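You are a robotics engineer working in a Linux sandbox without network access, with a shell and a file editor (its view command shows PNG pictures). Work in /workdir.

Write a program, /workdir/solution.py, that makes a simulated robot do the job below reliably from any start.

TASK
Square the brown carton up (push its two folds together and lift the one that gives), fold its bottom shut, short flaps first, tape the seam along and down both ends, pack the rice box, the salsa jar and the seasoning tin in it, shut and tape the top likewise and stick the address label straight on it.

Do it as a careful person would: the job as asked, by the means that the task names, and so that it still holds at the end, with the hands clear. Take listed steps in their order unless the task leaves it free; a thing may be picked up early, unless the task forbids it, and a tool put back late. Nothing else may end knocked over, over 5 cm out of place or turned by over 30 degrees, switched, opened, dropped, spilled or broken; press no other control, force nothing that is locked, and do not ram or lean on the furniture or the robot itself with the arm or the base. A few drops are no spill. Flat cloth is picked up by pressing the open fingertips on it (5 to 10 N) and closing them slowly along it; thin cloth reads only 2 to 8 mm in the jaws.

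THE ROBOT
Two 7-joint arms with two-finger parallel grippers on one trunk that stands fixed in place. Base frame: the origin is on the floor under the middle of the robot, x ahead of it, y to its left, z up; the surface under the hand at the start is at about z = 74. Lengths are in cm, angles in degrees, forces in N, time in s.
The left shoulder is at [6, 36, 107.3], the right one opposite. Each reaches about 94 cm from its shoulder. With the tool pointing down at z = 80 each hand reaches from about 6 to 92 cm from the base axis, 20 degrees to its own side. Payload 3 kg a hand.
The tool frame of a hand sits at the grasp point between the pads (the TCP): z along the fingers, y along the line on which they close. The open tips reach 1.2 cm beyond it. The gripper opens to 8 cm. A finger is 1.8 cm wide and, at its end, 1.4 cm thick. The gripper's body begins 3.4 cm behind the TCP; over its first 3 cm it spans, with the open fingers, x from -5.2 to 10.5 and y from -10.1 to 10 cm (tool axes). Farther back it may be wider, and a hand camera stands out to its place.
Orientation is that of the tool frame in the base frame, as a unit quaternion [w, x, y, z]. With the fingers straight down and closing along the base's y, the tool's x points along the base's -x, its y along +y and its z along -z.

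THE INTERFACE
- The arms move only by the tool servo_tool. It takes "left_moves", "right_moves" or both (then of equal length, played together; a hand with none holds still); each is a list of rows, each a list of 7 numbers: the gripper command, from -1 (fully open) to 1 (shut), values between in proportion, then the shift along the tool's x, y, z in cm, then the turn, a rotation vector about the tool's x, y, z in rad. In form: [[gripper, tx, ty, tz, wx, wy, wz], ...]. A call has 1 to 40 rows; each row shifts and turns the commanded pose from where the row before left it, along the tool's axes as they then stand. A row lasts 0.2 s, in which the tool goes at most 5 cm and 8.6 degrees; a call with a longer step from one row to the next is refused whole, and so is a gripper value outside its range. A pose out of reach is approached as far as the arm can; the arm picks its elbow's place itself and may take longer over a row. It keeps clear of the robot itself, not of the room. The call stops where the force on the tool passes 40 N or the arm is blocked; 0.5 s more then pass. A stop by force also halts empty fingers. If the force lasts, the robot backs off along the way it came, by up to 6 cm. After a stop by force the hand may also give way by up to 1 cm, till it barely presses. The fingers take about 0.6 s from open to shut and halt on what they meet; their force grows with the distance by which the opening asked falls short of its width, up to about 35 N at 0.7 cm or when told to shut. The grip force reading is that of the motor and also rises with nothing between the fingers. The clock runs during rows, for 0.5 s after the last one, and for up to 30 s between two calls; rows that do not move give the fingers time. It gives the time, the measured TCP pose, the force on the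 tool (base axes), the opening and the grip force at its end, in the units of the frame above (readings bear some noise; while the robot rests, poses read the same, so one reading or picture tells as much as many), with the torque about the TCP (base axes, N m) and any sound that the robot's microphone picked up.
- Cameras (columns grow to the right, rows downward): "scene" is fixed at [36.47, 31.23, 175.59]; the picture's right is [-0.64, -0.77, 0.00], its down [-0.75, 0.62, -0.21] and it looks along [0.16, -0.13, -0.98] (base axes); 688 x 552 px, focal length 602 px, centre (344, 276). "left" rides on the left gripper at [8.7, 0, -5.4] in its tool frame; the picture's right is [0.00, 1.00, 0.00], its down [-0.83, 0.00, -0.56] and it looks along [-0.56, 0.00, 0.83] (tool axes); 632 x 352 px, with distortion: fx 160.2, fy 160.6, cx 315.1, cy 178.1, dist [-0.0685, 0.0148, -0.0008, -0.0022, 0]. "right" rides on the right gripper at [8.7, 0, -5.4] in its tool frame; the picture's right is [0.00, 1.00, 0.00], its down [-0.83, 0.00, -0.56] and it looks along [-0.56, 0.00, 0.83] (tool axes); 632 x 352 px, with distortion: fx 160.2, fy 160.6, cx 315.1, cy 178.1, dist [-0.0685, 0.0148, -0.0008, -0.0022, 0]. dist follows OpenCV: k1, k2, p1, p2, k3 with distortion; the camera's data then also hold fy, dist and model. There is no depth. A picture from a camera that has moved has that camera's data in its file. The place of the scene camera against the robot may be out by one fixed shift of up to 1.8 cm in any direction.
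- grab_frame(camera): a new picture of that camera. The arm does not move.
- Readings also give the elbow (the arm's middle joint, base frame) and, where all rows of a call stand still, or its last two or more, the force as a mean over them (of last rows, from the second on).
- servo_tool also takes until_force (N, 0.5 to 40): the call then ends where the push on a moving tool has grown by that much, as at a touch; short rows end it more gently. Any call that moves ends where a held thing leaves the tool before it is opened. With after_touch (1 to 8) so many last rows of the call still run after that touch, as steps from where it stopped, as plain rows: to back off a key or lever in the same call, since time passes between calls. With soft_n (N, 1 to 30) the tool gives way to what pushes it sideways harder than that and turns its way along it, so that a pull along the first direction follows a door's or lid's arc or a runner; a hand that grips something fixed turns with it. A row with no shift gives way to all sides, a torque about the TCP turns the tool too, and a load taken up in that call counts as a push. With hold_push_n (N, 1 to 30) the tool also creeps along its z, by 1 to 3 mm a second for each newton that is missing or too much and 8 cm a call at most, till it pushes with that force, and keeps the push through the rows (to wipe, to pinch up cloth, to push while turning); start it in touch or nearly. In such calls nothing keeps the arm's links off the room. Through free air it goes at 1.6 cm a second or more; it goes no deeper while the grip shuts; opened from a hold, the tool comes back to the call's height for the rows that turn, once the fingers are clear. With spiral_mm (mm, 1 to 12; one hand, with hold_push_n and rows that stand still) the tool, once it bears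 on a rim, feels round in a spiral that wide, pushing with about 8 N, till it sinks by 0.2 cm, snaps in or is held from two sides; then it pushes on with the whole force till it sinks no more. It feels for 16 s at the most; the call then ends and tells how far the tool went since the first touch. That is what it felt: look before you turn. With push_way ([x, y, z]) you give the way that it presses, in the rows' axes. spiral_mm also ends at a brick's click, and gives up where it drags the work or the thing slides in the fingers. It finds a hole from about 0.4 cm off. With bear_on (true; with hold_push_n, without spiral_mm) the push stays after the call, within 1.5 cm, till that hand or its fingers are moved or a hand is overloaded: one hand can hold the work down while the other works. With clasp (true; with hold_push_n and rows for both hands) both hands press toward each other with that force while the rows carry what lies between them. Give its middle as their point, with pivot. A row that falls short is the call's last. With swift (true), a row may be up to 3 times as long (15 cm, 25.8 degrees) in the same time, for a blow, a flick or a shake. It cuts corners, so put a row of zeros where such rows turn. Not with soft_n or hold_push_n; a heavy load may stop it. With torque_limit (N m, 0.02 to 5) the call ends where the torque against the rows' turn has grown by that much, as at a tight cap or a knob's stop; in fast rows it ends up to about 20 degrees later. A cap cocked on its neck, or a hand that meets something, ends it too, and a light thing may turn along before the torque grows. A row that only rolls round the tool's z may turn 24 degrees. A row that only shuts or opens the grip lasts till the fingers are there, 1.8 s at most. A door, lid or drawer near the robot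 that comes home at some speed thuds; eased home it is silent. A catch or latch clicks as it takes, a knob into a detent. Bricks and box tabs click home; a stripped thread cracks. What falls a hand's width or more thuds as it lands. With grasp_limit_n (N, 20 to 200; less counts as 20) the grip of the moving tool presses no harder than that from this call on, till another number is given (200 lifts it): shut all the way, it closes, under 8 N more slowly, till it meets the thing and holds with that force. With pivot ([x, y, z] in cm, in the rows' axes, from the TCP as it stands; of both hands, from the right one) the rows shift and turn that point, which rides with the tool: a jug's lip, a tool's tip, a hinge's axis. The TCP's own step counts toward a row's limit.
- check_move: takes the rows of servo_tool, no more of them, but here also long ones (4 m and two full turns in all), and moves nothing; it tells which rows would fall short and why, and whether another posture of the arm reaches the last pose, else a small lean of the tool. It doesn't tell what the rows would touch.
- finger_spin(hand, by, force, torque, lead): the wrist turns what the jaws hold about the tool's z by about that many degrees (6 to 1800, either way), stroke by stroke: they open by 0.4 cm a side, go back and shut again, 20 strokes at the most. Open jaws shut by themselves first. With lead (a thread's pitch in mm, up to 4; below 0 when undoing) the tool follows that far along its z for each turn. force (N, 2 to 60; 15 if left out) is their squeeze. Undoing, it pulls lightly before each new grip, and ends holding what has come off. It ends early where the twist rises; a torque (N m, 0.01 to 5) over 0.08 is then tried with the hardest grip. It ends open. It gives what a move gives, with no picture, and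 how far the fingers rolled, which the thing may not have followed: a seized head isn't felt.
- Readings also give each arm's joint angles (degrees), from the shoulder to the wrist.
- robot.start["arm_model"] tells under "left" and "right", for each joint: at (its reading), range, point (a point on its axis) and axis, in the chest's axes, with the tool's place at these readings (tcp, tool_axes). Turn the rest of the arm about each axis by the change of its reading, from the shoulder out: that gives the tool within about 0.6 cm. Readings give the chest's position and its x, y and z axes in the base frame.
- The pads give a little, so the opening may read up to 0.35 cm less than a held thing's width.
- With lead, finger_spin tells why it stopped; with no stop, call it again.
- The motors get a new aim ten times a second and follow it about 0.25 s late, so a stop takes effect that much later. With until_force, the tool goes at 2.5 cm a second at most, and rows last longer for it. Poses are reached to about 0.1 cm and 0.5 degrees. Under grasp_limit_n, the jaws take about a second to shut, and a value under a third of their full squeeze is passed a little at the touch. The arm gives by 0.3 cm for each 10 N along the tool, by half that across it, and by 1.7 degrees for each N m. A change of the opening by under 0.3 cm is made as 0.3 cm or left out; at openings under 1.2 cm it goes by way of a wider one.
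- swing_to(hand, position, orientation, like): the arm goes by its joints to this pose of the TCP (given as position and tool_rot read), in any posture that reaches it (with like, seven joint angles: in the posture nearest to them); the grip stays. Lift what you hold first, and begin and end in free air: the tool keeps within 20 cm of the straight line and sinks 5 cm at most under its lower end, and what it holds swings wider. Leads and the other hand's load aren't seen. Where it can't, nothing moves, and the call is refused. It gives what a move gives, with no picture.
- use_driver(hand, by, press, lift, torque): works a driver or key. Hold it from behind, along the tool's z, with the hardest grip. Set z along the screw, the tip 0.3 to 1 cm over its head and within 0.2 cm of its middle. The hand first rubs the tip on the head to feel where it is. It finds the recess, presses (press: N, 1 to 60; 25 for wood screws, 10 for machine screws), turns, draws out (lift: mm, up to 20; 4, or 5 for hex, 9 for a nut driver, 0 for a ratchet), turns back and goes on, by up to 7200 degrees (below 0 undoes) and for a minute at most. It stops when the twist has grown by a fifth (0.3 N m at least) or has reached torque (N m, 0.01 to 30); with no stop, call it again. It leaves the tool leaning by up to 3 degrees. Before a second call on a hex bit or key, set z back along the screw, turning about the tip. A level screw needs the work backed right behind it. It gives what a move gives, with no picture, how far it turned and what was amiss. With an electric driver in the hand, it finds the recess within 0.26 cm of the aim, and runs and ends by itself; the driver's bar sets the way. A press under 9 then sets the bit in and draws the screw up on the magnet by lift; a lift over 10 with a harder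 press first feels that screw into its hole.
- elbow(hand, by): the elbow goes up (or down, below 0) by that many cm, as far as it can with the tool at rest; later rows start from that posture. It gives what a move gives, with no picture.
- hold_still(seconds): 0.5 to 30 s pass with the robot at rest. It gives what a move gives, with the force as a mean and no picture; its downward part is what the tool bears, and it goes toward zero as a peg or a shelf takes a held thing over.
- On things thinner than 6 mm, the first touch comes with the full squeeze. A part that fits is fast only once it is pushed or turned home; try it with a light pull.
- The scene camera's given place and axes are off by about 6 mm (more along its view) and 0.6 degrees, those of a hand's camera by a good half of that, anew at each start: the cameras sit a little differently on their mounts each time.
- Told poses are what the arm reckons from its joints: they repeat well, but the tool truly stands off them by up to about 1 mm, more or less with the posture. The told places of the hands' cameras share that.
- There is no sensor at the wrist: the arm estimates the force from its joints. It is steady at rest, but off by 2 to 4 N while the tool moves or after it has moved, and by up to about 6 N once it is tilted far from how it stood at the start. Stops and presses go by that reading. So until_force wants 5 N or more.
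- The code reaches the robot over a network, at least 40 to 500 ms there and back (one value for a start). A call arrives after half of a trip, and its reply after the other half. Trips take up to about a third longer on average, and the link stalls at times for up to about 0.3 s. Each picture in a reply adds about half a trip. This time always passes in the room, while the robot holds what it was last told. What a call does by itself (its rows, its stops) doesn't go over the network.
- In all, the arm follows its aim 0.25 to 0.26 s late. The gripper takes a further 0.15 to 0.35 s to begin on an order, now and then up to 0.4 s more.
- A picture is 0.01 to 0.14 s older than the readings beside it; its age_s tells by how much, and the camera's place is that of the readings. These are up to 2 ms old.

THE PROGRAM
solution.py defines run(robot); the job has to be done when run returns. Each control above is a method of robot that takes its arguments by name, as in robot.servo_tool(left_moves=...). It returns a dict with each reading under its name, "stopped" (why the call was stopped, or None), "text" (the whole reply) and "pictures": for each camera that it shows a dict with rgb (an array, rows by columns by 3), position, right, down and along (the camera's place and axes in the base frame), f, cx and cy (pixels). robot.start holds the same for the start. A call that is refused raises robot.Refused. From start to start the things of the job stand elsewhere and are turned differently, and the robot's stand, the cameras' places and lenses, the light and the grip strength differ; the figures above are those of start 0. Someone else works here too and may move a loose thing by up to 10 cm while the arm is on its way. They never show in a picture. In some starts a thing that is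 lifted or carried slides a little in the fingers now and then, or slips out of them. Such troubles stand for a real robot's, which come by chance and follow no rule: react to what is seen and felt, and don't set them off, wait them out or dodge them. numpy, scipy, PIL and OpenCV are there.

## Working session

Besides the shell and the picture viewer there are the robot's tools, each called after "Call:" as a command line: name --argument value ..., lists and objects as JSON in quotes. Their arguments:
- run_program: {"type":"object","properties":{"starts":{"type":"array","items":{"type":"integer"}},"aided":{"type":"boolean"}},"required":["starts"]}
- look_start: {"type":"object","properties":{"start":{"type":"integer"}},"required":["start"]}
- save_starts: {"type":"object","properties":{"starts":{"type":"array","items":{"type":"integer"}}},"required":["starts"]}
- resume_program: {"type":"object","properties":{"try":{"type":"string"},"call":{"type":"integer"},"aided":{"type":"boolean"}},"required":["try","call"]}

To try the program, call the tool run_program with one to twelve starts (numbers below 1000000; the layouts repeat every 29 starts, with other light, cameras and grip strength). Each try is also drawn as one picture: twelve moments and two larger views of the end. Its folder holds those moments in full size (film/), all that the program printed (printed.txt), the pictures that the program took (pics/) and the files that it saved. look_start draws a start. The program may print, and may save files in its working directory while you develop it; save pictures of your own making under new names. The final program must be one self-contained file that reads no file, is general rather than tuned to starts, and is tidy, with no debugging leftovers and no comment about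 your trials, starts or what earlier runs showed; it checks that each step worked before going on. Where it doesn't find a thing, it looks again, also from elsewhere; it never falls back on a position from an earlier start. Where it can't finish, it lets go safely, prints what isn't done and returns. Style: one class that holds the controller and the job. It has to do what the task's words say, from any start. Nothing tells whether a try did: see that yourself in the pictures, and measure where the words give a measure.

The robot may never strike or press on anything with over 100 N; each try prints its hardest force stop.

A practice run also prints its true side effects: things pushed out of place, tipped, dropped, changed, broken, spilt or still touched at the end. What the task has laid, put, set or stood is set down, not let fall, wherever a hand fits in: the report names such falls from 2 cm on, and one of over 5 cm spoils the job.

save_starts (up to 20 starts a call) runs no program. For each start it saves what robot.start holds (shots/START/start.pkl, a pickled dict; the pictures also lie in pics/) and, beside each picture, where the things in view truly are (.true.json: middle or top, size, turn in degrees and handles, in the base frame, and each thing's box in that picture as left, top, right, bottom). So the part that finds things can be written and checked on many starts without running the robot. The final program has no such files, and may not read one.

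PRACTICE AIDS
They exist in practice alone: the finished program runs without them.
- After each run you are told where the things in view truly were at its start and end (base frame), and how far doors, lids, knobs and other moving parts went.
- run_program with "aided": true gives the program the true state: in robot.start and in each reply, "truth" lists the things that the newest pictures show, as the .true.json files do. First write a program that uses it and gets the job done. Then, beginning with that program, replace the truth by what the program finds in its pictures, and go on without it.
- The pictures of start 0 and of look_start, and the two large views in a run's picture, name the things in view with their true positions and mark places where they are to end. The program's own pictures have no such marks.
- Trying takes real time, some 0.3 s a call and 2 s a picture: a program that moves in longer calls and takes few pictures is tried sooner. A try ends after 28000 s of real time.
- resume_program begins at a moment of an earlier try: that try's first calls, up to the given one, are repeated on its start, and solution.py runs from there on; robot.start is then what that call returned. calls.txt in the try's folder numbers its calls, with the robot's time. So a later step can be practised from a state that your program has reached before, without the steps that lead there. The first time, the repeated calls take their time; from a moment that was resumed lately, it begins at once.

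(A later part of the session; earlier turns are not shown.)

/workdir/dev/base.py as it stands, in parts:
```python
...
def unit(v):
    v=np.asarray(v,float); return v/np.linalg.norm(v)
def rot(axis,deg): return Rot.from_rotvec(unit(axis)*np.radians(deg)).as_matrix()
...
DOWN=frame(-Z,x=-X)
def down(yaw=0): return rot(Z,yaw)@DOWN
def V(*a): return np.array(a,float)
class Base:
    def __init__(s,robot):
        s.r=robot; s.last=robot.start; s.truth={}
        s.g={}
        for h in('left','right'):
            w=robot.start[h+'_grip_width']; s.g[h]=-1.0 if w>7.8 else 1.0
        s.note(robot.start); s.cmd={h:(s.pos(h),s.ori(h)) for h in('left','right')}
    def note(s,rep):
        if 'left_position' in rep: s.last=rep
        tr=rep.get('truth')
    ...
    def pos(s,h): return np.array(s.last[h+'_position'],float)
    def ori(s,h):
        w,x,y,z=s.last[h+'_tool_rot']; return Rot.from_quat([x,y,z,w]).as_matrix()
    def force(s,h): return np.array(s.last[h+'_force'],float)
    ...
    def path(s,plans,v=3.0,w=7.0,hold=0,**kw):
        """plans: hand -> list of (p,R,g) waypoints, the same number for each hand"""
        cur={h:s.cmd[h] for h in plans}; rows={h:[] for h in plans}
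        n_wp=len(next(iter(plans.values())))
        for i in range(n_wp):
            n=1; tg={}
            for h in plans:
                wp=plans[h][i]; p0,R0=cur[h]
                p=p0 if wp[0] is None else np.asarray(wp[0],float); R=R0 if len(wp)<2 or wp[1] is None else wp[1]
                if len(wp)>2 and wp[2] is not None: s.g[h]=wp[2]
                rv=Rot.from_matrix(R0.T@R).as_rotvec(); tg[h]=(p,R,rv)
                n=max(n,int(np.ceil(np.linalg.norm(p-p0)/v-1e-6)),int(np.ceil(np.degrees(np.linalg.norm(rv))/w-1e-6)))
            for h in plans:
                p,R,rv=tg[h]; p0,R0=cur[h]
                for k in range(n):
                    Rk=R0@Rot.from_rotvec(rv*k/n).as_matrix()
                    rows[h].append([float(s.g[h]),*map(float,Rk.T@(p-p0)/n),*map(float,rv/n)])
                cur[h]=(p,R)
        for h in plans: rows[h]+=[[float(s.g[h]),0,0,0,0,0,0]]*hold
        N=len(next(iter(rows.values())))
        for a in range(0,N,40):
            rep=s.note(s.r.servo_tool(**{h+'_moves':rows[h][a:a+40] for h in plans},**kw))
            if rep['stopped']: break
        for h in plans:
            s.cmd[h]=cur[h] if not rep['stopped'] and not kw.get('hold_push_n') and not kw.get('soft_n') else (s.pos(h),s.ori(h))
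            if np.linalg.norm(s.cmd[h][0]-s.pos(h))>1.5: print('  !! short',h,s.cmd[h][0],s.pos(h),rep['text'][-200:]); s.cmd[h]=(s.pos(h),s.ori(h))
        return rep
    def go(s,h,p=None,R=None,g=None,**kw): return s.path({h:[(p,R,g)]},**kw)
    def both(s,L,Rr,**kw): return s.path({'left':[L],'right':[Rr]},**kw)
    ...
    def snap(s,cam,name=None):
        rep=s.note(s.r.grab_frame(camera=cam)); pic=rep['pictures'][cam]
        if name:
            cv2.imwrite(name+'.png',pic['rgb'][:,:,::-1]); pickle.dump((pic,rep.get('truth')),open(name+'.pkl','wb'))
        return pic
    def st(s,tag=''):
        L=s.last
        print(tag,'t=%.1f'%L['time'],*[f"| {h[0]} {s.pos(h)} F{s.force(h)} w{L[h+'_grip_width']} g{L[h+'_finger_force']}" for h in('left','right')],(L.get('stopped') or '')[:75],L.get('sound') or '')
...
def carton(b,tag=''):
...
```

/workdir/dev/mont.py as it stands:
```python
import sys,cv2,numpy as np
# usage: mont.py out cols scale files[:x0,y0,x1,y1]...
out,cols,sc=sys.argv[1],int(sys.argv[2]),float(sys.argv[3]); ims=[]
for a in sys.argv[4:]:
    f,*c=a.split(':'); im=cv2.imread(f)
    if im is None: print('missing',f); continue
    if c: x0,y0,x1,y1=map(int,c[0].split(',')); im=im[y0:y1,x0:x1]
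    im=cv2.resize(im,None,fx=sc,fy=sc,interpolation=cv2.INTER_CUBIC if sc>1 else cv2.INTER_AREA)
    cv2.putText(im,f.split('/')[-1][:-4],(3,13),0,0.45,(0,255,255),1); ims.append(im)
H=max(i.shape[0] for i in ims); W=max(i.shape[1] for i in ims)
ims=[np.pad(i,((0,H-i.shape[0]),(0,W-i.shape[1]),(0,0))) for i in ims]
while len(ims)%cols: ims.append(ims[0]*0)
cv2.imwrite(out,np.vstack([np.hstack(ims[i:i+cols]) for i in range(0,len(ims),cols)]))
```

Call:
run_program --starts '[28]' --aided true

```text
start 28: the program ran to its end; ended at 39 s after 23 calls; force stops 0; side effects: none; picture: runs/013_start28/film.png
truly, at the start (base frame, cm): brown carton middle [51.5, 24.0, 74.2], turned -90.0 degrees; rice box middle [50.7, 58.5, 77.6], turned -49.0 degrees; brown carton inside top [47.0, 24.0, 82.3], turned -90.0 degrees; salsa jar middle [41.0, -9.8, 77.5], turned -90.0 degrees; seasoning tin middle [65.2, 42.9, 77.7], turned -22.0 degrees; address label middle [62.0, 53.0, 81.5], turned -90.0 degrees; brown carton back wall middle [51.5, 8.0, 75.1], turned to 178.0 degrees (shut 90.0, open 0.0); brown carton back bottom flap middle [42.4, 8.0, 75.1], turned to 0.0 degrees (shut 90.0, open 0.0); brown carton back top flap middle [60.6, 8.0, 75.1], turned to 0.0 degrees (shut 90.0, open 0.0); brown carton front bottom flap middle [42.4, 24.0, 74.2], turned to 0.0 degrees (shut 90.0, open 0.0); brown carton left wall middle [51.5, 27.5, 74.8], turned to 2.0 degrees (shut 90.0, open 0.0); brown carton left bottom flap middle [42.7, 27.5, 74.8], turned to 0.0 degrees (shut 90.0, open 0.0); label feeder middle [64.6, 53.0, 77.7], turned -90.0 degrees; brown carton front top flap middle [60.6, 24.0, 74.2], turned to 0.0 degrees (shut 90.0, open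 0.0); brown carton left top flap middle [60.2, 27.5, 74.8], turned to 0.0 degrees (shut 90.0, open 0.0); red tape gun middle [55.4, -18.1, 76.9], turned 10.0 degrees
truly, at the end (base frame, cm): brown carton middle [51.6, 24.1, 74.2], turned -91.0 degrees; rice box middle [50.7, 58.5, 77.6], turned -49.0 degrees; brown carton inside top [47.2, 24.1, 82.3], turned -91.0 degrees; salsa jar middle [41.0, -9.8, 77.5], turned -90.0 degrees; seasoning tin middle [65.2, 42.9, 77.7], turned -22.0 degrees; address label middle [62.0, 53.0, 81.5], turned -90.0 degrees; brown carton back wall middle [51.4, 8.1, 75.1], turned to 178.0 degrees (shut 90.0, open 0.0); brown carton left wall middle [51.7, 27.6, 74.8], turned to 2.0 degrees (shut 90.0, open 0.0); brown carton front bottom flap middle [42.5, 24.2, 74.2], turned to 0.0 degrees (shut 90.0, open 0.0); brown carton front top flap middle [60.8, 23.9, 74.2], turned to 0.0 degrees (shut 90.0, open 0.0); brown carton back bottom flap middle [42.3, 8.2, 75.1], turned to 0.0 degrees (shut 90.0, open 0.0); brown carton back top flap middle [60.5, 7.9, 75.1], turned to 0.0 degrees (shut 90.0, open 0.0); brown carton left bottom flap middle [42.9, 27.7, 74.8], turned to 0.0 degrees (shut 90.0, open 0.0); brown carton left top flap middle [60.4, 27.5, 74.8], turned to 0.0 degrees (shut 90.0, open 0.0); red tape gun middle [55.4, -18.1, 76.9], turned 10.0 degrees; label feeder middle [64.6, 53.0, 77.7], turned -90.0 degrees
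truly, parts that move: brown carton back wall turns from 90 (shut) to 0 (open) degrees: 178 at the start, 178 to 178 on the way, 178 at the end; brown carton back bottom flap turns from 90 (shut) to 0 (open) degrees: 0 at the start, 0 to 0 on the way, 0 at the end; brown carton back top flap turns from 90 (shut) to 0 (open) degrees: 0 at the start, 0 to 0 on the way, 0 at the end; brown carton front bottom flap turns from 90 (shut) to 0 (open) degrees: 0 at the start, 0 to 0 on the way, 0 at the end; brown carton left wall turns from 90 (shut) to 0 (open) degrees: 2 at the start, 2 to 2 on the way, 2 at the end; brown carton left bottom flap turns from 90 (shut) to 0 (open) degrees: 0 at the start, 0 to 0 on the way, 0 at the end; brown carton front top flap turns from 90 (shut) to 0 (open) degrees: 0 at the start, 0 to 0 on the way, 0 at the end; brown carton left top flap turns from 90 (shut) to 0 (open) degrees: 0 at the start, 0 to 0 on the way, 0 at the end
flat [51.5  11.99 76.53] [-1.4  1.5  2.9] ([51.5, 8.1, 75.1], [-1.0, 0.0, 0.0])
   0.5 [51.9  11.94 76.54] [-1.   0.6  3.5] ([51.8, 8.1, 75.1], [-1.0, 0.0, 0.0])
   2 [53.46 11.93 76.54] [-0.8  1.4  3.4] ([52.8, 8.1, 75.1], [-1.0, -0.02, 0.0])
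   0 [51.53 11.93 76.54] [2.8 0.5 3.7] ([51.3, 8.1, 75.1], [-1.0, 0.01, 0.0])
  rot 10 [-0.2  0.8  3. ] [-0.14, -0.18, -0.05] ([51.8, 8.1, 75.1], [-0.99, -0.1, 0.0])
  rot 0 [0.  0.9 3.2] [-0.19, -0.17, -0.11] ([51.3, 8.1, 75.1], [-1.0, 0.02, 0.0])
edge [51.79 11.92 76.77] [0.2 0.6 1.6] ([51.3, 8.1, 75.1], [-1.0, 0.02, 0.0])
   0.5 [52.28 11.94 76.77] [-0.6 -0.8  2.2] ([51.7, 8.1, 75.1], [-1.0, 0.02, 0.0])
   2 [53.7  11.92 76.78] [-2.   0.6  1.3] ([53.0, 8.1, 75.1], [-1.0, 0.01, 0.0])
   0 [51.86 11.96 76.78] [ 1.2 -0.4  2.4] ([51.3, 8.1, 75.1], [-1.0, 0.01, 0.0])
back [51.48 16.97 77.83] [-1.2 -0.3  4.2] ([51.3, 8.1, 75.1], [-1.0, 0.01, 0.0])
   0.5 [51.89 17.   77.8 ] [-2.6  0.9  3.7] ([51.7, 8.2, 75.1], [-1.0, 0.01, 0.0])
   2 [53.43 16.99 77.78] [-2.7 -0.8  4.1] ([53.2, 8.2, 75.1], [-1.0, 0.01, 0.0])
   0 [51.66 16.9  77.81] [ 2.1 -0.3  3.8] ([51.5, 8.1, 75.1], [-1.0, 0.01, 0.0])
```

```bash
cd /workdir; cat > solution.py <<'EOF'
import sys,os
sys.path.insert(0,'/workdir/dev')
from ex import *
def run(robot):
    b=Base(robot)
    def C(): 
        t=[t for t in b.last['truth'] if t['name'] in('brown carton back wall','brown carton left wall')][0]; return t['centre'],t['axis']
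    def F(): return b.force('right')
    def test(name,R,tip,dz):
        if (R@tip)[2]>(R@(tip*V(-1,-1,1)))[2]: tip=tip*V(-1,-1,1)
        p=V(51.5,5,75.3)-R@tip
        b.path({'right':[(p+Z*8,R,-1),(p+Z*0.6,)]},hold=2); f0=F()
        p=p-Z*dz; b.go('right',p,v=0.3,hold=2); o=[]
        for d in (3,-2,1):
            b.go('right',p+X*d,v=0.7); o.append(F()-f0); c=C()
        print(name,*o,'mu %.2f'%((o[1][0]-o[2][0])/(o[1][2]+o[2][2])),c)
        b.go('right',p+Z*5)
    test('free',down(0),V(0,0,1.2),0.6)
    b.path({'left':[(V(51.5,29,85),down(90)),(V(51.5,29,76.8),),(V(51.5,29,75.2),)]},hold=2,v=1); b.st()
    test('flat',down(0),V(0,0,1.2),0.4)
    test('edge',rot(Y,25)@down(0),V(-.9,0,1.2),0.4)
    test('edge50',rot(Y,50)@down(0),V(-.9,0,1.2),0.5) if (rot(Y,50)@down(0))[2,0]>0 else test('edge50',rot(Y,-50)@down(0),V(-.9,0,1.2),0.5)
    test('back',rot(X,15)@down(0),V(0,-5.4,1.2),0.4)
EOF
python3 -c "
import sys; sys.path.insert(0,'dev')
from base import *
print(rot(Y,50)@down(0))"
```

```text
[[-0.64  0.   -0.77]
 [ 0.    1.    0.  ]
 [ 0.77  0.   -0.64]]
```

```bash
cd /workdir; sed -i "/edge50/c\    test('edge45',rot(Y,45)@down(0),V(-.9,0,1.2),0.5)" solution.py
```

```text
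(no output)
```

Call:
run_program --starts '[28]' --aided true

```text
start 28: the program ran to its end; ended at 67 s after 32 calls; force stops 0; side effects: parcel left is still touched; parcel left bottom is still touched; picture: runs/014_start28/film.png
truly, at the start (base frame, cm): brown carton middle [51.5, 24.0, 74.2], turned -90.0 degrees; rice box middle [50.7, 58.5, 77.6], turned -49.0 degrees; brown carton inside top [47.0, 24.0, 82.3], turned -90.0 degrees; salsa jar middle [41.0, -9.8, 77.5], turned -90.0 degrees; seasoning tin middle [65.2, 42.9, 77.7], turned -22.0 degrees; address label middle [62.0, 53.0, 81.5], turned -90.0 degrees; brown carton back wall middle [51.5, 8.0, 75.1], turned to 178.0 degrees (shut 90.0, open 0.0); brown carton back bottom flap middle [42.4, 8.0, 75.1], turned to 0.0 degrees (shut 90.0, open 0.0); brown carton back top flap middle [60.6, 8.0, 75.1], turned to 0.0 degrees (shut 90.0, open 0.0); brown carton front bottom flap middle [42.4, 24.0, 74.2], turned to 0.0 degrees (shut 90.0, open 0.0); brown carton left wall middle [51.5, 27.5, 74.8], turned to 2.0 degrees (shut 90.0, open 0.0); brown carton left bottom flap middle [42.7, 27.5, 74.8], turned to 0.0 degrees (shut 90.0, open 0.0); label feeder middle [64.6, 53.0, 77.7], turned -90.0 degrees; brown carton front top flap middle [60.6, 24.0, 74.2], turned to 0.0 degrees (shut 90.0, open 0.0); brown carton left top flap middle [60.2, 27.5, 74.8], turned to 0.0 degrees (shut 90.0, open 0.0); red tape gun middle [55.4, -18.1, 76.9], turned 10.0 degrees
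truly, at the end (base frame, cm): brown carton middle [53.6, 24.5, 74.2], turned -87.0 degrees; rice box middle [50.7, 58.5, 77.6], turned -49.0 degrees; brown carton inside top [49.2, 24.3, 82.3], turned -87.0 degrees; salsa jar middle [41.0, -9.8, 77.5], turned -90.0 degrees; seasoning tin middle [65.2, 42.9, 77.7], turned -22.0 degrees; address label middle [62.0, 53.0, 81.5], turned -90.0 degrees; brown carton left wall middle [53.5, 28.0, 74.8], turned to 2.0 degrees (shut 90.0, open 0.0); brown carton left bottom flap middle [44.7, 27.6, 74.8], turned to 0.2 degrees (shut 90.0, open 0.0); brown carton back wall middle [54.3, 8.5, 75.1], turned to 178.0 degrees (shut 90.0, open 0.0); brown carton front bottom flap middle [44.5, 24.1, 74.2], turned to 0.1 degrees (shut 90.0, open 0.0); brown carton back bottom flap middle [45.2, 8.1, 75.1], turned to 0.0 degrees (shut 90.0, open 0.0); brown carton left top flap middle [62.2, 28.3, 74.8], turned to 0.0 degrees (shut 90.0, open 0.0); brown carton front top flap middle [62.8, 24.9, 74.2], turned to 0.1 degrees (shut 90.0, open 0.0); brown carton back top flap middle [63.5, 8.9, 75.1], turned to 0.0 degrees (shut 90.0, open 0.0); label feeder middle [64.6, 53.0, 77.7], turned -90.0 degrees; red tape gun middle [55.4, -18.1, 76.9], turned 10.0 degrees
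truly, parts that move: brown carton back wall turns from 90 (shut) to 0 (open) degrees: 178 at the start, 178 to 178 on the way, 178 at the end; brown carton back bottom flap turns from 90 (shut) to 0 (open) degrees: 0 at the start, 0 to 0 on the way, 0 at the end; brown carton back top flap turns from 90 (shut) to 0 (open) degrees: 0 at the start, 0 to 0 on the way, 0 at the end; brown carton front bottom flap turns from 90 (shut) to 0 (open) degrees: 0 at the start, 0 to 0.1 on the way, 0.1 at the end; brown carton left wall turns from 90 (shut) to 0 (open) degrees: 2 at the start, 2 to 2 on the way, 2 at the end; brown carton left bottom flap turns from 90 (shut) to 0 (open) degrees: 0 at the start, 0 to 0.2 on the way, 0.2 at the end; brown carton front top flap turns from 90 (shut) to 0 (open) degrees: 0 at the start, 0 to 0.1 on the way, 0.1 at the end; brown carton left top flap turns from 90 (shut) to 0 (open) degrees: 0 at the start, 0 to 0 on the way, 0 at the end
free [-4.5  0.9  9.1] [4.5 0.6 8.6] [-4.5  1.1 10. ] mu 0.48 ([52.4, 8.3, 75.0], [-1.0, 0.02, 0.0])
 t=22.8 | l [51.53 28.97 76.12] F[-9.4  1.4 29.5] w7.95 g0.1 | r [51.44  4.98 80.95] F[0.  1.7 0.7] w8.0 g0.0  
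flat [-6.4  0.   9.8] [ 7.9 -1.4  8.6] [-5.9 -0.5 10.1] mu 0.74 ([53.3, 27.8, 74.8], [-1.0, 0.0, 0.0])
edge [-7.4 -0.3 11. ] [ 4.6 -0.4  7.1] [-7.6  1.  11.8] mu 0.65 ([53.3, 27.8, 74.8], [-1.0, -0.01, 0.0])
edge45 [-7.1 -0.7 12. ] [ 5.8 -1.4  9.5] [-8.   0.3 13.9] mu 0.59 ([53.3, 27.9, 74.8], [-1.0, -0.01, 0.0])
back [-6.6 -1.   8.3] [ 6.2 -1.8  4.9] [-8.3 -0.6 10. ] mu 0.97 ([53.5, 28.0, 74.8], [-1.0, -0.04, 0.0])
```

```bash
cd /workdir
cd runs/012_start28;  python3 ../../dev/mont.py /tmp/m.png 2 1.1 l.png r.png
```

```text
(no output)
```

View /tmp/m.png

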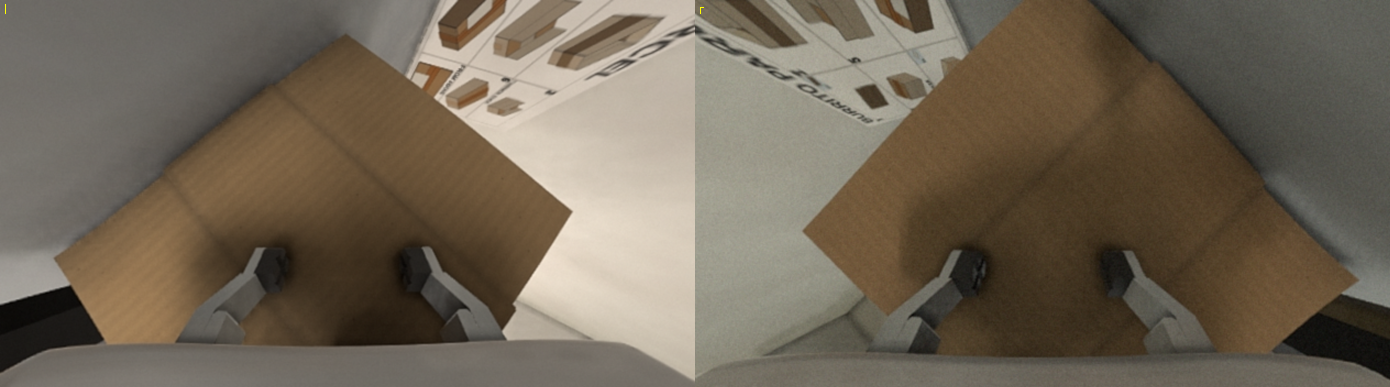

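```bash
cd /workdir; cat >> dev/ex.py <<'EOF'
def both_path(b,ws,tag='',**kw):
    r=b.path({'left':[w[0] for w in ws],'right':[w[1] for w in ws]},**kw); b.st(tag); b.carton(); return r
def standup(b,c,c2,t=30):
    def W(cc,a,back,g,lean=0):
        out=[]
        for sg,dz in ((1,6.5),(-1,-4)):
            R=rot(Y,a)@rot(Y,-(90-t))@DOWN
            p=cc+rot(Y,a)@V(-12.2,sg*7.95+lean*dz,dz)-R@V(0,0,back)
            out.append((p,R,g))
        return out
    up=lambda w,d:[(x[0]+Z*d,x[1],x[2]) for x in w]
    both_path(b,[[(b.pos('left')+V(-5,3,8),),(b.pos('right')+V(-5,-3,14),)],[(c+V(-19,20,18),),(c+V(-19,-20,8),)]],'x')
    both_path(b,[W(c,0,6,-0.3,.14),W(c,0,0,-0.3,.14)],'at',v=2)
    both_path(b,[W(c,0,0,1,.14)],'grip',hold=4)
    hi=74+17.8
    ws=[W(V(c[0],c[1],hi),0,0,1)]
    for k in np.linspace(0,1,16)[1:]:
        cc=c+(c2-c)*k; cc[2]=hi; ws.append(W(cc,90*k,0,1))
    both_path(b,ws,'turned',v=2)
    both_path(b,[W(c2+Z*0.1,90,0,1)],'down',v=1,hold=1)
    both_path(b,[W(c2+Z*0.1,90,0,0)],'open',hold=3)
    both_path(b,[up(W(c2,90,0,0),5)],'up')
def show(b,*keys):
    for t in b.last['truth']:
        if any(k in t['name'] for k in keys): print('     ',t['name'][6:],t.get('centre'),t.get('pivot'),t.get('axis'))
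EOF
cat > solution.py <<'EOF'
import sys,os
sys.path.insert(0,'/workdir/dev')
from ex import *
def run(robot):
    b=Base(robot); b.g={'left':0,'right':0}
    standup(b,V(51.6,17.4,85.7),V(51.5,12,87.1))
    b.both((V(45,45,110),DOWN),(V(45,-20,110),DOWN)); b.snap('scene','s'); b.carton(); show(b,'bottom')
EOF
```

```text
(no output)
```

Call:
resume_program --try "011_start28" --call 11 --aided true

```text
start 28: the program ran to its end; ended at 74 s after 9 calls; force stops 0; side effects: none; picture: runs/015_start28/film.png
truly, at the start (base frame, cm): brown carton middle [51.5, 24.0, 74.2], turned -90.0 degrees; rice box middle [50.7, 58.5, 77.6], turned -49.0 degrees; brown carton inside top [47.0, 24.0, 82.3], turned -90.0 degrees; salsa jar middle [41.0, -9.8, 77.5], turned -90.0 degrees; seasoning tin middle [65.2, 42.9, 77.7], turned -22.0 degrees; address label middle [62.0, 53.0, 81.5], turned -90.0 degrees; brown carton back wall middle [51.5, 8.0, 75.1], turned to 178.0 degrees (shut 90.0, open 0.0); brown carton back bottom flap middle [42.4, 8.0, 75.1], turned to 0.0 degrees (shut 90.0, open 0.0); brown carton back top flap middle [60.6, 8.0, 75.1], turned to 0.0 degrees (shut 90.0, open 0.0); brown carton front bottom flap middle [42.4, 24.0, 74.2], turned to 0.0 degrees (shut 90.0, open 0.0); brown carton left wall middle [51.5, 27.5, 74.8], turned to 2.0 degrees (shut 90.0, open 0.0); brown carton left bottom flap middle [42.7, 27.5, 74.8], turned to 0.0 degrees (shut 90.0, open 0.0); label feeder middle [64.6, 53.0, 77.7], turned -90.0 degrees; brown carton front top flap middle [60.6, 24.0, 74.2], turned to 0.0 degrees (shut 90.0, open 0.0); brown carton left top flap middle [60.2, 27.5, 74.8], turned to 0.0 degrees (shut 90.0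, open 0.0); red tape gun middle [55.4, -18.1, 76.9], turned 10.0 degrees
truly, at the end (base frame, cm): brown carton middle [51.6, 25.4, 85.7], turned -90.0 degrees; rice box middle [50.7, 58.5, 77.6], turned -49.0 degrees; brown carton inside top [47.1, 17.3, 86.8], turned -90.0 degrees; salsa jar middle [41.0, -9.8, 77.5], turned -90.0 degrees; seasoning tin middle [65.2, 42.9, 77.7], turned -22.0 degrees; address label middle [62.0, 53.0, 81.5], turned -90.0 degrees; brown carton back bottom flap middle [42.4, 9.1, 85.8], turned to 0.0 degrees (shut 90.0, open 0.0); brown carton left bottom flap middle [42.8, 18.8, 97.3], turned to 0.0 degrees (shut 90.0, open 0.0); brown carton left wall middle [51.6, 18.7, 97.3], turned to 82.4 degrees (shut 90.0, open 0.0); brown carton back wall middle [51.5, 9.1, 85.8], turned to 97.6 degrees (shut 90.0, open 0.0); brown carton front bottom flap middle [42.5, 25.5, 85.7], turned to 0.0 degrees (shut 90.0, open 0.0); brown carton left top flap middle [60.3, 18.7, 97.3], turned to 0.0 degrees (shut 90.0, open 0.0); brown carton front top flap middle [60.7, 25.4, 85.7], turned to 0.1 degrees (shut 90.0, open 0.0); brown carton right bottom flap middle [42.8, 15.8, 74.2], turned to 0.0 degrees (shut 90.0, open 0.0); brown carton back top flap middle [60.6, 9.0, 85.8], turned to 0.0 degrees (shut 90.0, open 0.0); red tape gun middle [55.4, -18.1, 76.9], turned 10.0 degrees
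truly, parts that move: brown carton back wall turns from 90 (shut) to 0 (open) degrees: 178 at the start, 46.7 to 178 on the way, 97.6 at the end; brown carton back bottom flap turns from 90 (shut) to 0 (open) degrees: 0 at the start, 0 to 0 on the way, 0 at the end; brown carton back top flap turns from 90 (shut) to 0 (open) degrees: 0 at the start, 0 to 0 on the way, 0 at the end; brown carton front bottom flap turns from 90 (shut) to 0 (open) degrees: 0 at the start, 0 to 0 on the way, 0 at the end; brown carton left wall turns from 90 (shut) to 0 (open) degrees: 2 at the start, 2 to 133.3 on the way, 82.4 at the end; brown carton left bottom flap turns from 90 (shut) to 0 (open) degrees: 0 at the start, 0 to 0 on the way, 0 at the end; brown carton front top flap turns from 90 (shut) to 0 (open) degrees: 0 at the start, 0 to 0.1 on the way, 0.1 at the end; brown carton left top flap turns from 90 (shut) to 0 (open) degrees: 0 at the start, 0 to 0 on the way, 0 at the end
0.0002, 1.0]]
down t=68.1 | l [ 39.9   30.39 100.75] F[-0.2 -0.3  0.3] w0.0 g23.1 | r [37.21  2.82 91.91] F[1.  1.4 1.3] w0.0 g25.6  
      baB0 baT0 baW98 frB0 frT0 leB0 leT0 leW82 | [51.6, 25.4, 85.7] y-90.0 t82
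  !! short left [58.   19.95 99.4 ] [ 41.51  29.47 100.76] out the tool's z of: [210.0, -210.0]
right joints allow a turn about the tool's z of: [260.0, -70.0]
chest position: [0.03, 0.02, 107.3]
chest axes: [[1.0, 0.0, 0.0], [0.0, 1.0, 0.0], [0.0, 0.0, 1.0]]
  !! short right [47.5   4.05 99.4 ] [37.18  2.85 91.98] out the tool's z of: [210.0, -210.0]
right joints allow a turn about the tool's z of: [260.0, -70.0]
chest position: [0.03, 0.02, 107.3]
chest axes: [[1.0, 0.0, 0.0], [0.0, 1.0, 0.0], [0.0, 0.0, 1.0]]
open t=70.8 | l [ 41.51  29.47 100.76] F[ 0.7 -1.1  0. ] w4.0 g0.1 | r [37.18  2.85 91.98] F[1.4 0.9 1.5] w4.0 g0.0  
      baB0 baT0 baW98 frB0 frT0 leB0 leT0 leW82 | [51.6, 25.4, 85.7] y-90.0 t82
  !! short left [ 58.    19.95 104.3 ] [ 43.14  28.45 101.09]  tool's z of: [220.0, -200.0]
right joints allow a turn about the tool's z of: [260.0, -70.0]
chest position: [0.02, 0.02, 107.3]
chest axes: [[1.0, 0.0, 0.0001], [0.0, 1.0, 0.0], [-0.0001, 0.0, 1.0]]
  !! short right [ 47.5    4.05 104.3 ] [37.28  2.85 92.09]  tool's z of: [220.0, -200.0]
right joints allow a turn about the tool's z of: [260.0, -70.0]
chest position: [0.02, 0.02, 107.3]
chest axes: [[1.0, 0.0, 0.0001], [0.0, 1.0, 0.0], [-0.0001, 0.0, 1.0]]
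up t=72.0 | l [ 43.14  28.45 101.09] F[ 1.2 -1.  -0.6] w4.0 g0.1 | r [37.28  2.85 92.09] F[1.4 2.1 0.3] w4.0 g0.1  
      baB0 baT0 baW98 frB0 frT0 leB0 leT0 leW82 | [51.6, 25.4, 85.7] y-90.0 t82
  !! short left [ 45.  45. 110.] [ 43.52  31.5  102.67]  tool's z of: [230.0, -200.0]
right joints allow a turn about the tool's z of: [260.0, -70.0]
chest position: [0.04, 0.02, 107.3]
chest axes: [[1.0, 0.0, -0.0001], [0.0, 1.0, 0.0], [0.0001, 0.0, 1.0]]
  !! short right [ 45. -20. 110.] [37.73  0.73 93.73]  tool's z of: [230.0, -200.0]
right joints allow a turn about the tool's z of: [260.0, -70.0]
chest position: [0.04, 0.02, 107.3]
chest axes: [[1.0, 0.0, -0.0001], [0.0, 1.0, 0.0], [0.0001, 0.0, 1.0]]
      baB0 baT0 baW98 frB0 frT0 leB0 leT0 leW82 | [51.6, 25.4, 85.7] y-90.0 t82
      carton back bottom flap [42.4, 9.1, 85.8] [46.4, 9.1, 85.8] [0.0, -0.13, -0.99]
      carton left bottom flap [42.8, 18.8, 97.3] [46.9, 18.8, 97.3] [0.0, -1.0, 0.0]
      carton front bottom flap [42.5, 25.5, 85.7] [46.5, 25.4, 85.7] [0.0, 0.13, 0.99]
```

```bash
cd /workdir; grep -v "joints allow\|^chest\|baB" runs/015_start28/printed.txt | cut -c1-220 | head -14; python3 - <<'EOF'
s=open('dev/base.py').read()
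s=s.replace("print('  !! short',h,s.cmd[h][0],s.pos(h),rep['text'][-200:]); s.cmd[h]=(s.pos(h),s.ori(h))","print('  !! short',h,s.cmd[h][0],s.pos(h),s.last[h+'_joint angles'],[l for l in rep['text'].split('\\n') if not l.startswith(('left_','right_','chest','time','left joints','right joints'))]); raise SystemExit")
open('dev/base.py','w').write(s)
EOF
cd runs/015_start28; python3 ../../dev/mont.py /tmp/m.png 3 0.75 $(ls film/* | tail -9 | head -6)
```

```text
x t=60.8 | l [ 32.59  37.41 103.63] F[ 1.2  0.  -0.8] w4.0 g0.1 | r [32.57 -2.69 93.71] F[1.5 0.4 1.3] w4.0 g0.0  
  !! short left [39.4  26.26 92.2 ] [ 32.96  34.52 101.39] 's z of: [70.0, -50.0]
  !! short right [39.4   8.89 81.7 ] [33.24  1.41 90.46] 's z of: [70.0, -50.0]
at t=63.0 | l [ 32.96  34.52 101.39] F[ 0.4 -0.1 -0.9] w5.2 g0.1 | r [33.24  1.41 90.46] F[1.5 1.4 2.2] w5.2 g0.0  
  !! short left [39.4  26.26 92.2 ] [ 33.02  34.48 101.33] about the tool's z of: [70.0, -40.0]
  !! short right [39.4   8.89 81.7 ] [33.77  2.19 89.62] about the tool's z of: [70.0, -40.0]
grip t=64.6 | l [ 33.02  34.48 101.33] F[ 0.4 -1.2  0. ] w0.0 g23.2 | r [33.77  2.19 89.62] F[0.4 1.6 2.3] w0.0 g24.8  
  !! short left [ 58.    19.95 104.  ] [ 33.02  34.49 101.33] ool's z of: [0.0, -30.0]
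  !! short right [ 47.5    4.05 104.  ] [34.08  2.51 89.51] ool's z of: [0.0, -30.0]
turned t=65.5 | l [ 33.02  34.49 101.33] F[ 1.1 -0.8 -1.3] w0.0 g23.4 | r [34.08  2.51 89.51] F[1.7 1.3 1.5] w0.0 g25.2  
  !! short left [58.   19.95 99.4 ] [ 39.9   30.39 100.75] s z of: [110.0, -220.0]
  !! short right [47.5   4.05 99.4 ] [37.21  2.82 91.91] s z of: [110.0, -220.0]
down t=68.1 | l [ 39.9   30.39 100.75] F[-0.2 -0.3  0.3] w0.0 g23.1 | r [37.21  2.82 91.91] F[1.  1.4 1.3] w0.0 g25.6  
  !! short left [58.   19.95 99.4 ] [ 41.51  29.47 100.76] out the tool's z of: [210.0, -210.0]
```

View /tmp/m.png

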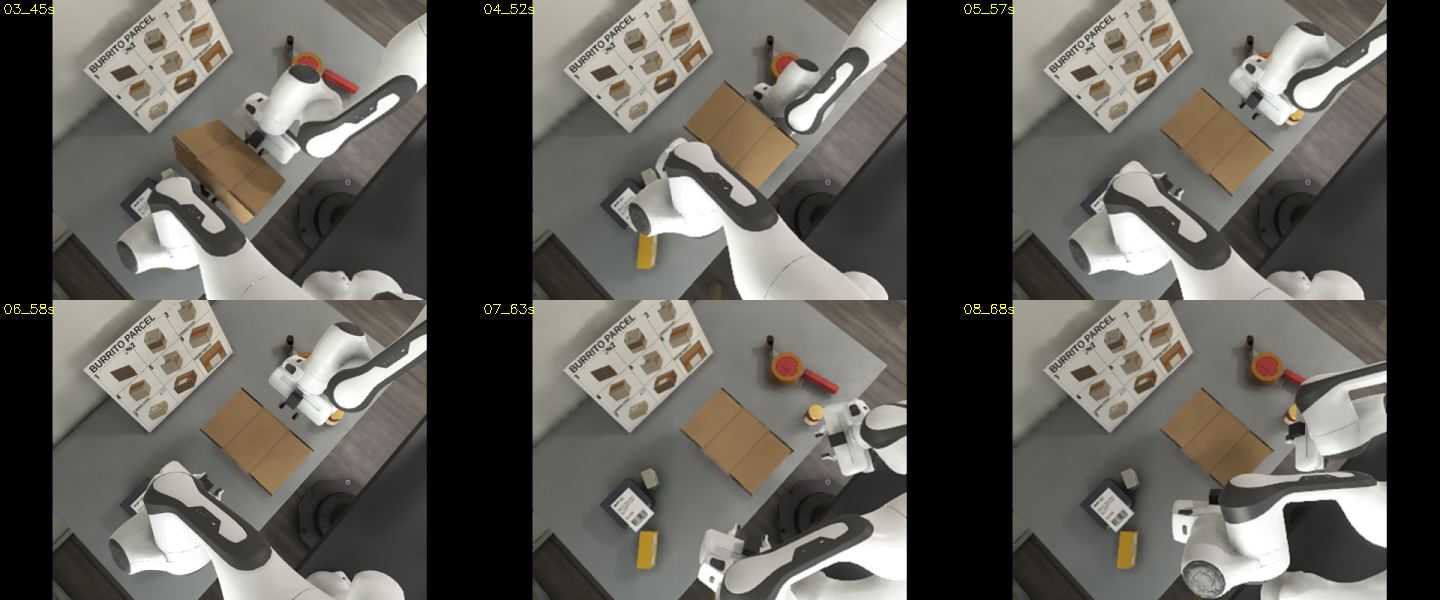

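```bash
cd /workdir; cat > dev/kin.py <<'EOF'
from base import *
def expm(a,t):
    x,y,z=a; K=np.array([[0,-z,y],[z,0,-x],[-y,x,0]]); return np.eye(3)+np.sin(t)*K+(1-np.cos(t))*K@K
class Arm:
    def __init__(s,start,h):
        m=start['arm_model'][h]; c=np.array(start['chest position'])
        s.q0=np.array(m['at']); s.lim=np.array(m['range']); s.pt=np.array(m['point'])+c
        s.ax=np.array([unit(a) for a in m['axis']]); s.tcp=np.array(m['tcp'])+c
        s.R0=Rot.from_matrix(np.array(m['tool_axes']).T).as_matrix()
    def fk(s,q):
        R=np.eye(3); t=np.zeros(3); P=[];A=[]
        for i in range(7):
            P.append(R@s.pt[i]+t); A.append(R@s.ax[i])
            Ri=expm(s.ax[i],np.radians(q[i]-s.q0[i])); t=t+R@(s.pt[i]-Ri@s.pt[i]); R=R@Ri
        return R@s.tcp+t,R@s.R0,np.array(P),np.array(A)
    def jac(s,q):
        p,R,P,A=s.fk(q); return p,R,np.vstack([np.cross(A,p-P).T/100,A.T])
    def ik(s,q,p,R,it=30,lim=True):
        q=np.array(q,float)
        for _ in range(it):
            pp,RR,J=s.jac(q); e=np.r_[(p-pp)/100,Rot.from_matrix(R@RR.T).as_rotvec()]
            if np.linalg.norm(e)<2e-4: return q,True
            dq=J.T@np.linalg.solve(J@J.T+1e-5*np.eye(6),e); dq*=min(1,0.3/np.abs(dq).max())
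            q=q+np.degrees(dq)
            if lim: q=np.clip(q,s.lim[:,0],s.lim[:,1])
        return q,False
EOF
cat > solution.py <<'EOF'
import sys,os
sys.path.insert(0,'/workdir/dev')
from ex import *
def run(robot):
    b=Base(robot); log=[]
    rng=np.random.default_rng(1)
    def rec(k): log.append((k,{h:(b.cmd[h],np.array(b.last[h+'_joint angles'])) for h in('left','right')}))
    rec(0)
    b.both((V(45,36,110),DOWN),(V(45,-25,110),DOWN)); rec(1)
    for i in range(24):
        w=[]
        for y in (36,-28):
            R=rot(Z,rng.uniform(-70,70))@DOWN; R=rot(np.r_[rng.normal(size=2),0],rng.uniform(0,60))@R
            w.append((V(45+rng.uniform(-5,10),y+rng.uniform(-10,10),108+rng.uniform(-5,5)),R))
        b.both(*w); rec(2)
        if i%6==5:
            b.both((None,),(None,),hold=8); rec(3)
    pickle.dump((robot.start,log),open('log.pkl','wb'))
    r=robot.elbow(hand='left',by=-5); print(r['text'])
    r=robot.check_move(left_moves=[[0,0,0,100,0,0,0]],right_moves=[[0,0,0,1,0,0,0]]); print({k:v for k,v in r.items() if k!='truth'})
EOF
```

```text
(no output)
```

Call:
run_program --starts '[28]'

```text
start 28: the program ran to its end; ended at 57 s after 20 calls; force stops 0; side effects: none; picture: runs/016_start28/film.png
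truly, at the start (base frame, cm): brown carton middle [51.5, 24.0, 74.2], turned -90.0 degrees; rice box middle [50.7, 58.5, 77.6], turned -49.0 degrees; brown carton inside top [47.0, 24.0, 82.3], turned -90.0 degrees; salsa jar middle [41.0, -9.8, 77.5], turned -90.0 degrees; seasoning tin middle [65.2, 42.9, 77.7], turned -22.0 degrees; address label middle [62.0, 53.0, 81.5], turned -90.0 degrees; brown carton back wall middle [51.5, 8.0, 75.1], turned to 178.0 degrees (shut 90.0, open 0.0); brown carton back bottom flap middle [42.4, 8.0, 75.1], turned to 0.0 degrees (shut 90.0, open 0.0); brown carton back top flap middle [60.6, 8.0, 75.1], turned to 0.0 degrees (shut 90.0, open 0.0); brown carton front bottom flap middle [42.4, 24.0, 74.2], turned to 0.0 degrees (shut 90.0, open 0.0); brown carton left wall middle [51.5, 27.5, 74.8], turned to 2.0 degrees (shut 90.0, open 0.0); brown carton left bottom flap middle [42.7, 27.5, 74.8], turned to 0.0 degrees (shut 90.0, open 0.0); label feeder middle [64.6, 53.0, 77.7], turned -90.0 degrees; brown carton front top flap middle [60.6, 24.0, 74.2], turned to 0.0 degrees (shut 90.0, open 0.0); brown carton left top flap middle [60.2, 27.5, 74.8], turned to 0.0 degrees (shut 90.0, open 0.0); red tape gun middle [55.4, -18.1, 76.9], turned 10.0 degrees
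truly, at the end (base frame, cm): brown carton middle [51.5, 24.0, 74.2], turned -90.0 degrees; rice box middle [50.7, 58.5, 77.6], turned -49.0 degrees; brown carton inside top [47.0, 24.0, 82.3], turned -90.0 degrees; salsa jar middle [41.0, -9.8, 77.5], turned -90.0 degrees; seasoning tin middle [65.2, 42.9, 77.7], turned -22.0 degrees; address label middle [62.0, 53.0, 81.5], turned -90.0 degrees; brown carton left bottom flap middle [42.7, 27.5, 74.8], turned to 0.0 degrees (shut 90.0, open 0.0); brown carton front bottom flap middle [42.4, 24.0, 74.2], turned to 0.0 degrees (shut 90.0, open 0.0); brown carton left wall middle [51.5, 27.5, 74.8], turned to 2.0 degrees (shut 90.0, open 0.0); red tape gun middle [55.4, -18.1, 76.9], turned 10.0 degrees; brown carton left top flap middle [60.2, 27.5, 74.8], turned to 0.0 degrees (shut 90.0, open 0.0); brown carton front top flap middle [60.6, 24.0, 74.2], turned to 0.0 degrees (shut 90.0, open 0.0); brown carton back bottom flap middle [42.4, 8.0, 75.1], turned to 0.0 degrees (shut 90.0, open 0.0); brown carton back wall middle [51.5, 8.0, 75.1], turned to 178.0 degrees (shut 90.0, open 0.0); brown carton right bottom flap middle [42.8, 4.5, 74.5], turned to -0.0 degrees (shut 90.0, open 0.0); brown carton right wall middle [51.5, 4.5, 74.5], turned to 2.0 degrees (shut 90.0, open 0.0)
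truly, parts that move: brown carton back wall turns from 90 (shut) to 0 (open) degrees: 178 at the start, 178 to 178 on the way, 178 at the end; brown carton back bottom flap turns from 90 (shut) to 0 (open) degrees: 0 at the start, 0 to 0 on the way, 0 at the end; brown carton back top flap turns from 90 (shut) to 0 (open) degrees: 0 at the start, 0 to 0 on the way, 0 at the end; brown carton front bottom flap turns from 90 (shut) to 0 (open) degrees: 0 at the start, 0 to 0 on the way, 0 at the end; brown carton left wall turns from 90 (shut) to 0 (open) degrees: 2 at the start, 2 to 2 on the way, 2 at the end; brown carton left bottom flap turns from 90 (shut) to 0 (open) degrees: 0 at the start, 0 to 0 on the way, 0 at the end; brown carton front top flap turns from 90 (shut) to 0 (open) degrees: 0 at the start, 0 to 0 on the way, 0 at the end; brown carton left top flap turns from 90 (shut) to 0 (open) degrees: 0 at the start, 0 to 0 on the way, 0 at the end
  !! short right [ 50.07 -21.1  112.39] [ 51.37 -22.07 112.23] [58.0, 13.1, -33.4, 98.6, -19.1, 110.3, 33.7] []
```

```bash
cd /workdir; python3 - <<'EOF'
s=open('dev/base.py').read()
a=s.index("            if np.linalg.norm(s.cmd[h][0]-s.pos(h))>1.5:"); e=s.index("\n",a)
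s=s[:a]+"""            if np.linalg.norm(s.cmd[h][0]-s.pos(h))>1.5:
                print('  !! short',h,s.cmd[h][0],s.pos(h),s.last[h+'_joint angles'],extra(rep)); s.cmd[h]=(s.pos(h),s.ori(h))
                if s.fatal: raise SystemExit"""+s[e:]
s=s.replace("class Base:\n","""def extra(rep):
    known=('position','tool_rot','force','wrist_torque','grip_width','joint angles','elbow','axes','time','z of')
    return [l for l in rep['text'].split('\\n') if not l.split(':')[0].endswith(known)]
class Base:
    fatal=True
""")
open('dev/base.py','w').write(s)
EOF
sed -i 's/b=Base(robot); log=\[\]/b=Base(robot); log=[]; b.fatal=False/; s/(45,-25,110)/(45,-36,110)/; s/for y in (36,-28)/for y in (36,-36)/; s/print(r\[.text.\])/print(extra(r))/' solution.py
```

```text
(no output)
```

Call:
run_program --starts '[28]'

```text
start 28: the program ran to its end; ended at 89 s after 31 calls; force stops 0; side effects: none; picture: runs/017_start28/film.png
truly, at the start (base frame, cm): brown carton middle [51.5, 24.0, 74.2], turned -90.0 degrees; rice box middle [50.7, 58.5, 77.6], turned -49.0 degrees; brown carton inside top [47.0, 24.0, 82.3], turned -90.0 degrees; salsa jar middle [41.0, -9.8, 77.5], turned -90.0 degrees; seasoning tin middle [65.2, 42.9, 77.7], turned -22.0 degrees; address label middle [62.0, 53.0, 81.5], turned -90.0 degrees; brown carton back wall middle [51.5, 8.0, 75.1], turned to 178.0 degrees (shut 90.0, open 0.0); brown carton back bottom flap middle [42.4, 8.0, 75.1], turned to 0.0 degrees (shut 90.0, open 0.0); brown carton back top flap middle [60.6, 8.0, 75.1], turned to 0.0 degrees (shut 90.0, open 0.0); brown carton front bottom flap middle [42.4, 24.0, 74.2], turned to 0.0 degrees (shut 90.0, open 0.0); brown carton left wall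 middle [51.5, 27.5, 74.8], turned to 2.0 degrees (shut 90.0, open 0.0); brown carton left bottom flap middle [42.7, 27.5, 74.8], turned to 0.0 degrees (shut 90.0, open 0.0); label feeder middle [64.6, 53.0, 77.7], turned -90.0 degrees; brown carton front top flap middle [60.6, 24.0, 74.2], turned to 0.0 degrees (shut 90.0, open 0.0); brown carton left top flap middle [60.2, 27.5, 74.8], turned to 0.0 degrees (shut 90.0, open 0.0); red tape gun middle [55.4, -18.1, 76.9], turned 10.0 degrees
truly, at the end (base frame, cm): brown carton middle [51.5, 24.0, 74.2], turned -90.0 degrees; rice box middle [50.7, 58.5, 77.6], turned -49.0 degrees; brown carton inside top [47.0, 24.0, 82.3], turned -90.0 degrees; salsa jar middle [41.0, -9.8, 77.5], turned -90.0 degrees; seasoning tin middle [65.2, 42.9, 77.7], turned -22.0 degrees; address label middle [62.0, 53.0, 81.5], turned -90.0 degrees; brown carton left bottom flap middle [42.7, 27.5, 74.8], turned to 0.0 degrees (shut 90.0, open 0.0); brown carton front bottom flap middle [42.4, 24.0, 74.2], turned to 0.0 degrees (shut 90.0, open 0.0); brown carton left wall middle [51.5, 27.5, 74.8], turned to 2.0 degrees (shut 90.0, open 0.0); brown carton back bottom flap middle [42.4, 8.0, 75.1], turned to 0.0 degrees (shut 90.0, open 0.0); brown carton left top flap middle [60.2, 27.5, 74.8], turned to 0.0 degrees (shut 90.0, open 0.0); brown carton front top flap middle [60.6, 24.0, 74.2], turned to 0.0 degrees (shut 90.0, open 0.0); brown carton back wall middle [51.5, 8.0, 75.1], turned to 178.0 degrees (shut 90.0, open 0.0); red tape gun middle [55.4, -18.1, 76.9], turned 10.0 degrees; brown carton right wall middle [51.5, 4.5, 74.5], turned to 2.0 degrees (shut 90.0, open 0.0); brown carton back top flap middle [60.6, 8.0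, 75.1], turned to 0.0 degrees (shut 90.0, open 0.0)
truly, parts that move: brown carton back wall turns from 90 (shut) to 0 (open) degrees: 178 at the start, 178 to 178 on the way, 178 at the end; brown carton back bottom flap turns from 90 (shut) to 0 (open) degrees: 0 at the start, 0 to 0 on the way, 0 at the end; brown carton back top flap turns from 90 (shut) to 0 (open) degrees: 0 at the start, 0 to 0 on the way, 0 at the end; brown carton front bottom flap turns from 90 (shut) to 0 (open) degrees: 0 at the start, 0 to 0 on the way, 0 at the end; brown carton left wall turns from 90 (shut) to 0 (open) degrees: 2 at the start, 2 to 2 on the way, 2 at the end; brown carton left bottom flap turns from 90 (shut) to 0 (open) degrees: 0 at the start, 0 to 0 on the way, 0 at the end; brown carton front top flap turns from 90 (shut) to 0 (open) degrees: 0 at the start, 0 to 0 on the way, 0 at the end; brown carton left top flap turns from 90 (shut) to 0 (open) degrees: 0 at the start, 0 to 0 on the way, 0 at the end
  !! short right [ 51.74 -40.97 103.75] [ 51.77 -43.2  102.91] [64.3, -51.0, -73.6, 140.1, -39.0, 56.1, -20.5] []
[]
{'stopped': None, 'text': "left hand would fall short: row 1 (row 1: the arm would meet the robot's body; short by 53.6 cm and 0.0 degrees; no clear posture reaches the last pose from here)", 'left hand would fall short': "row 1 (row 1: the arm would meet the robot's body; short by 53.6 cm and 0.0 degrees; no clear posture reaches the last pose from here)", 'pictures': {}}
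```

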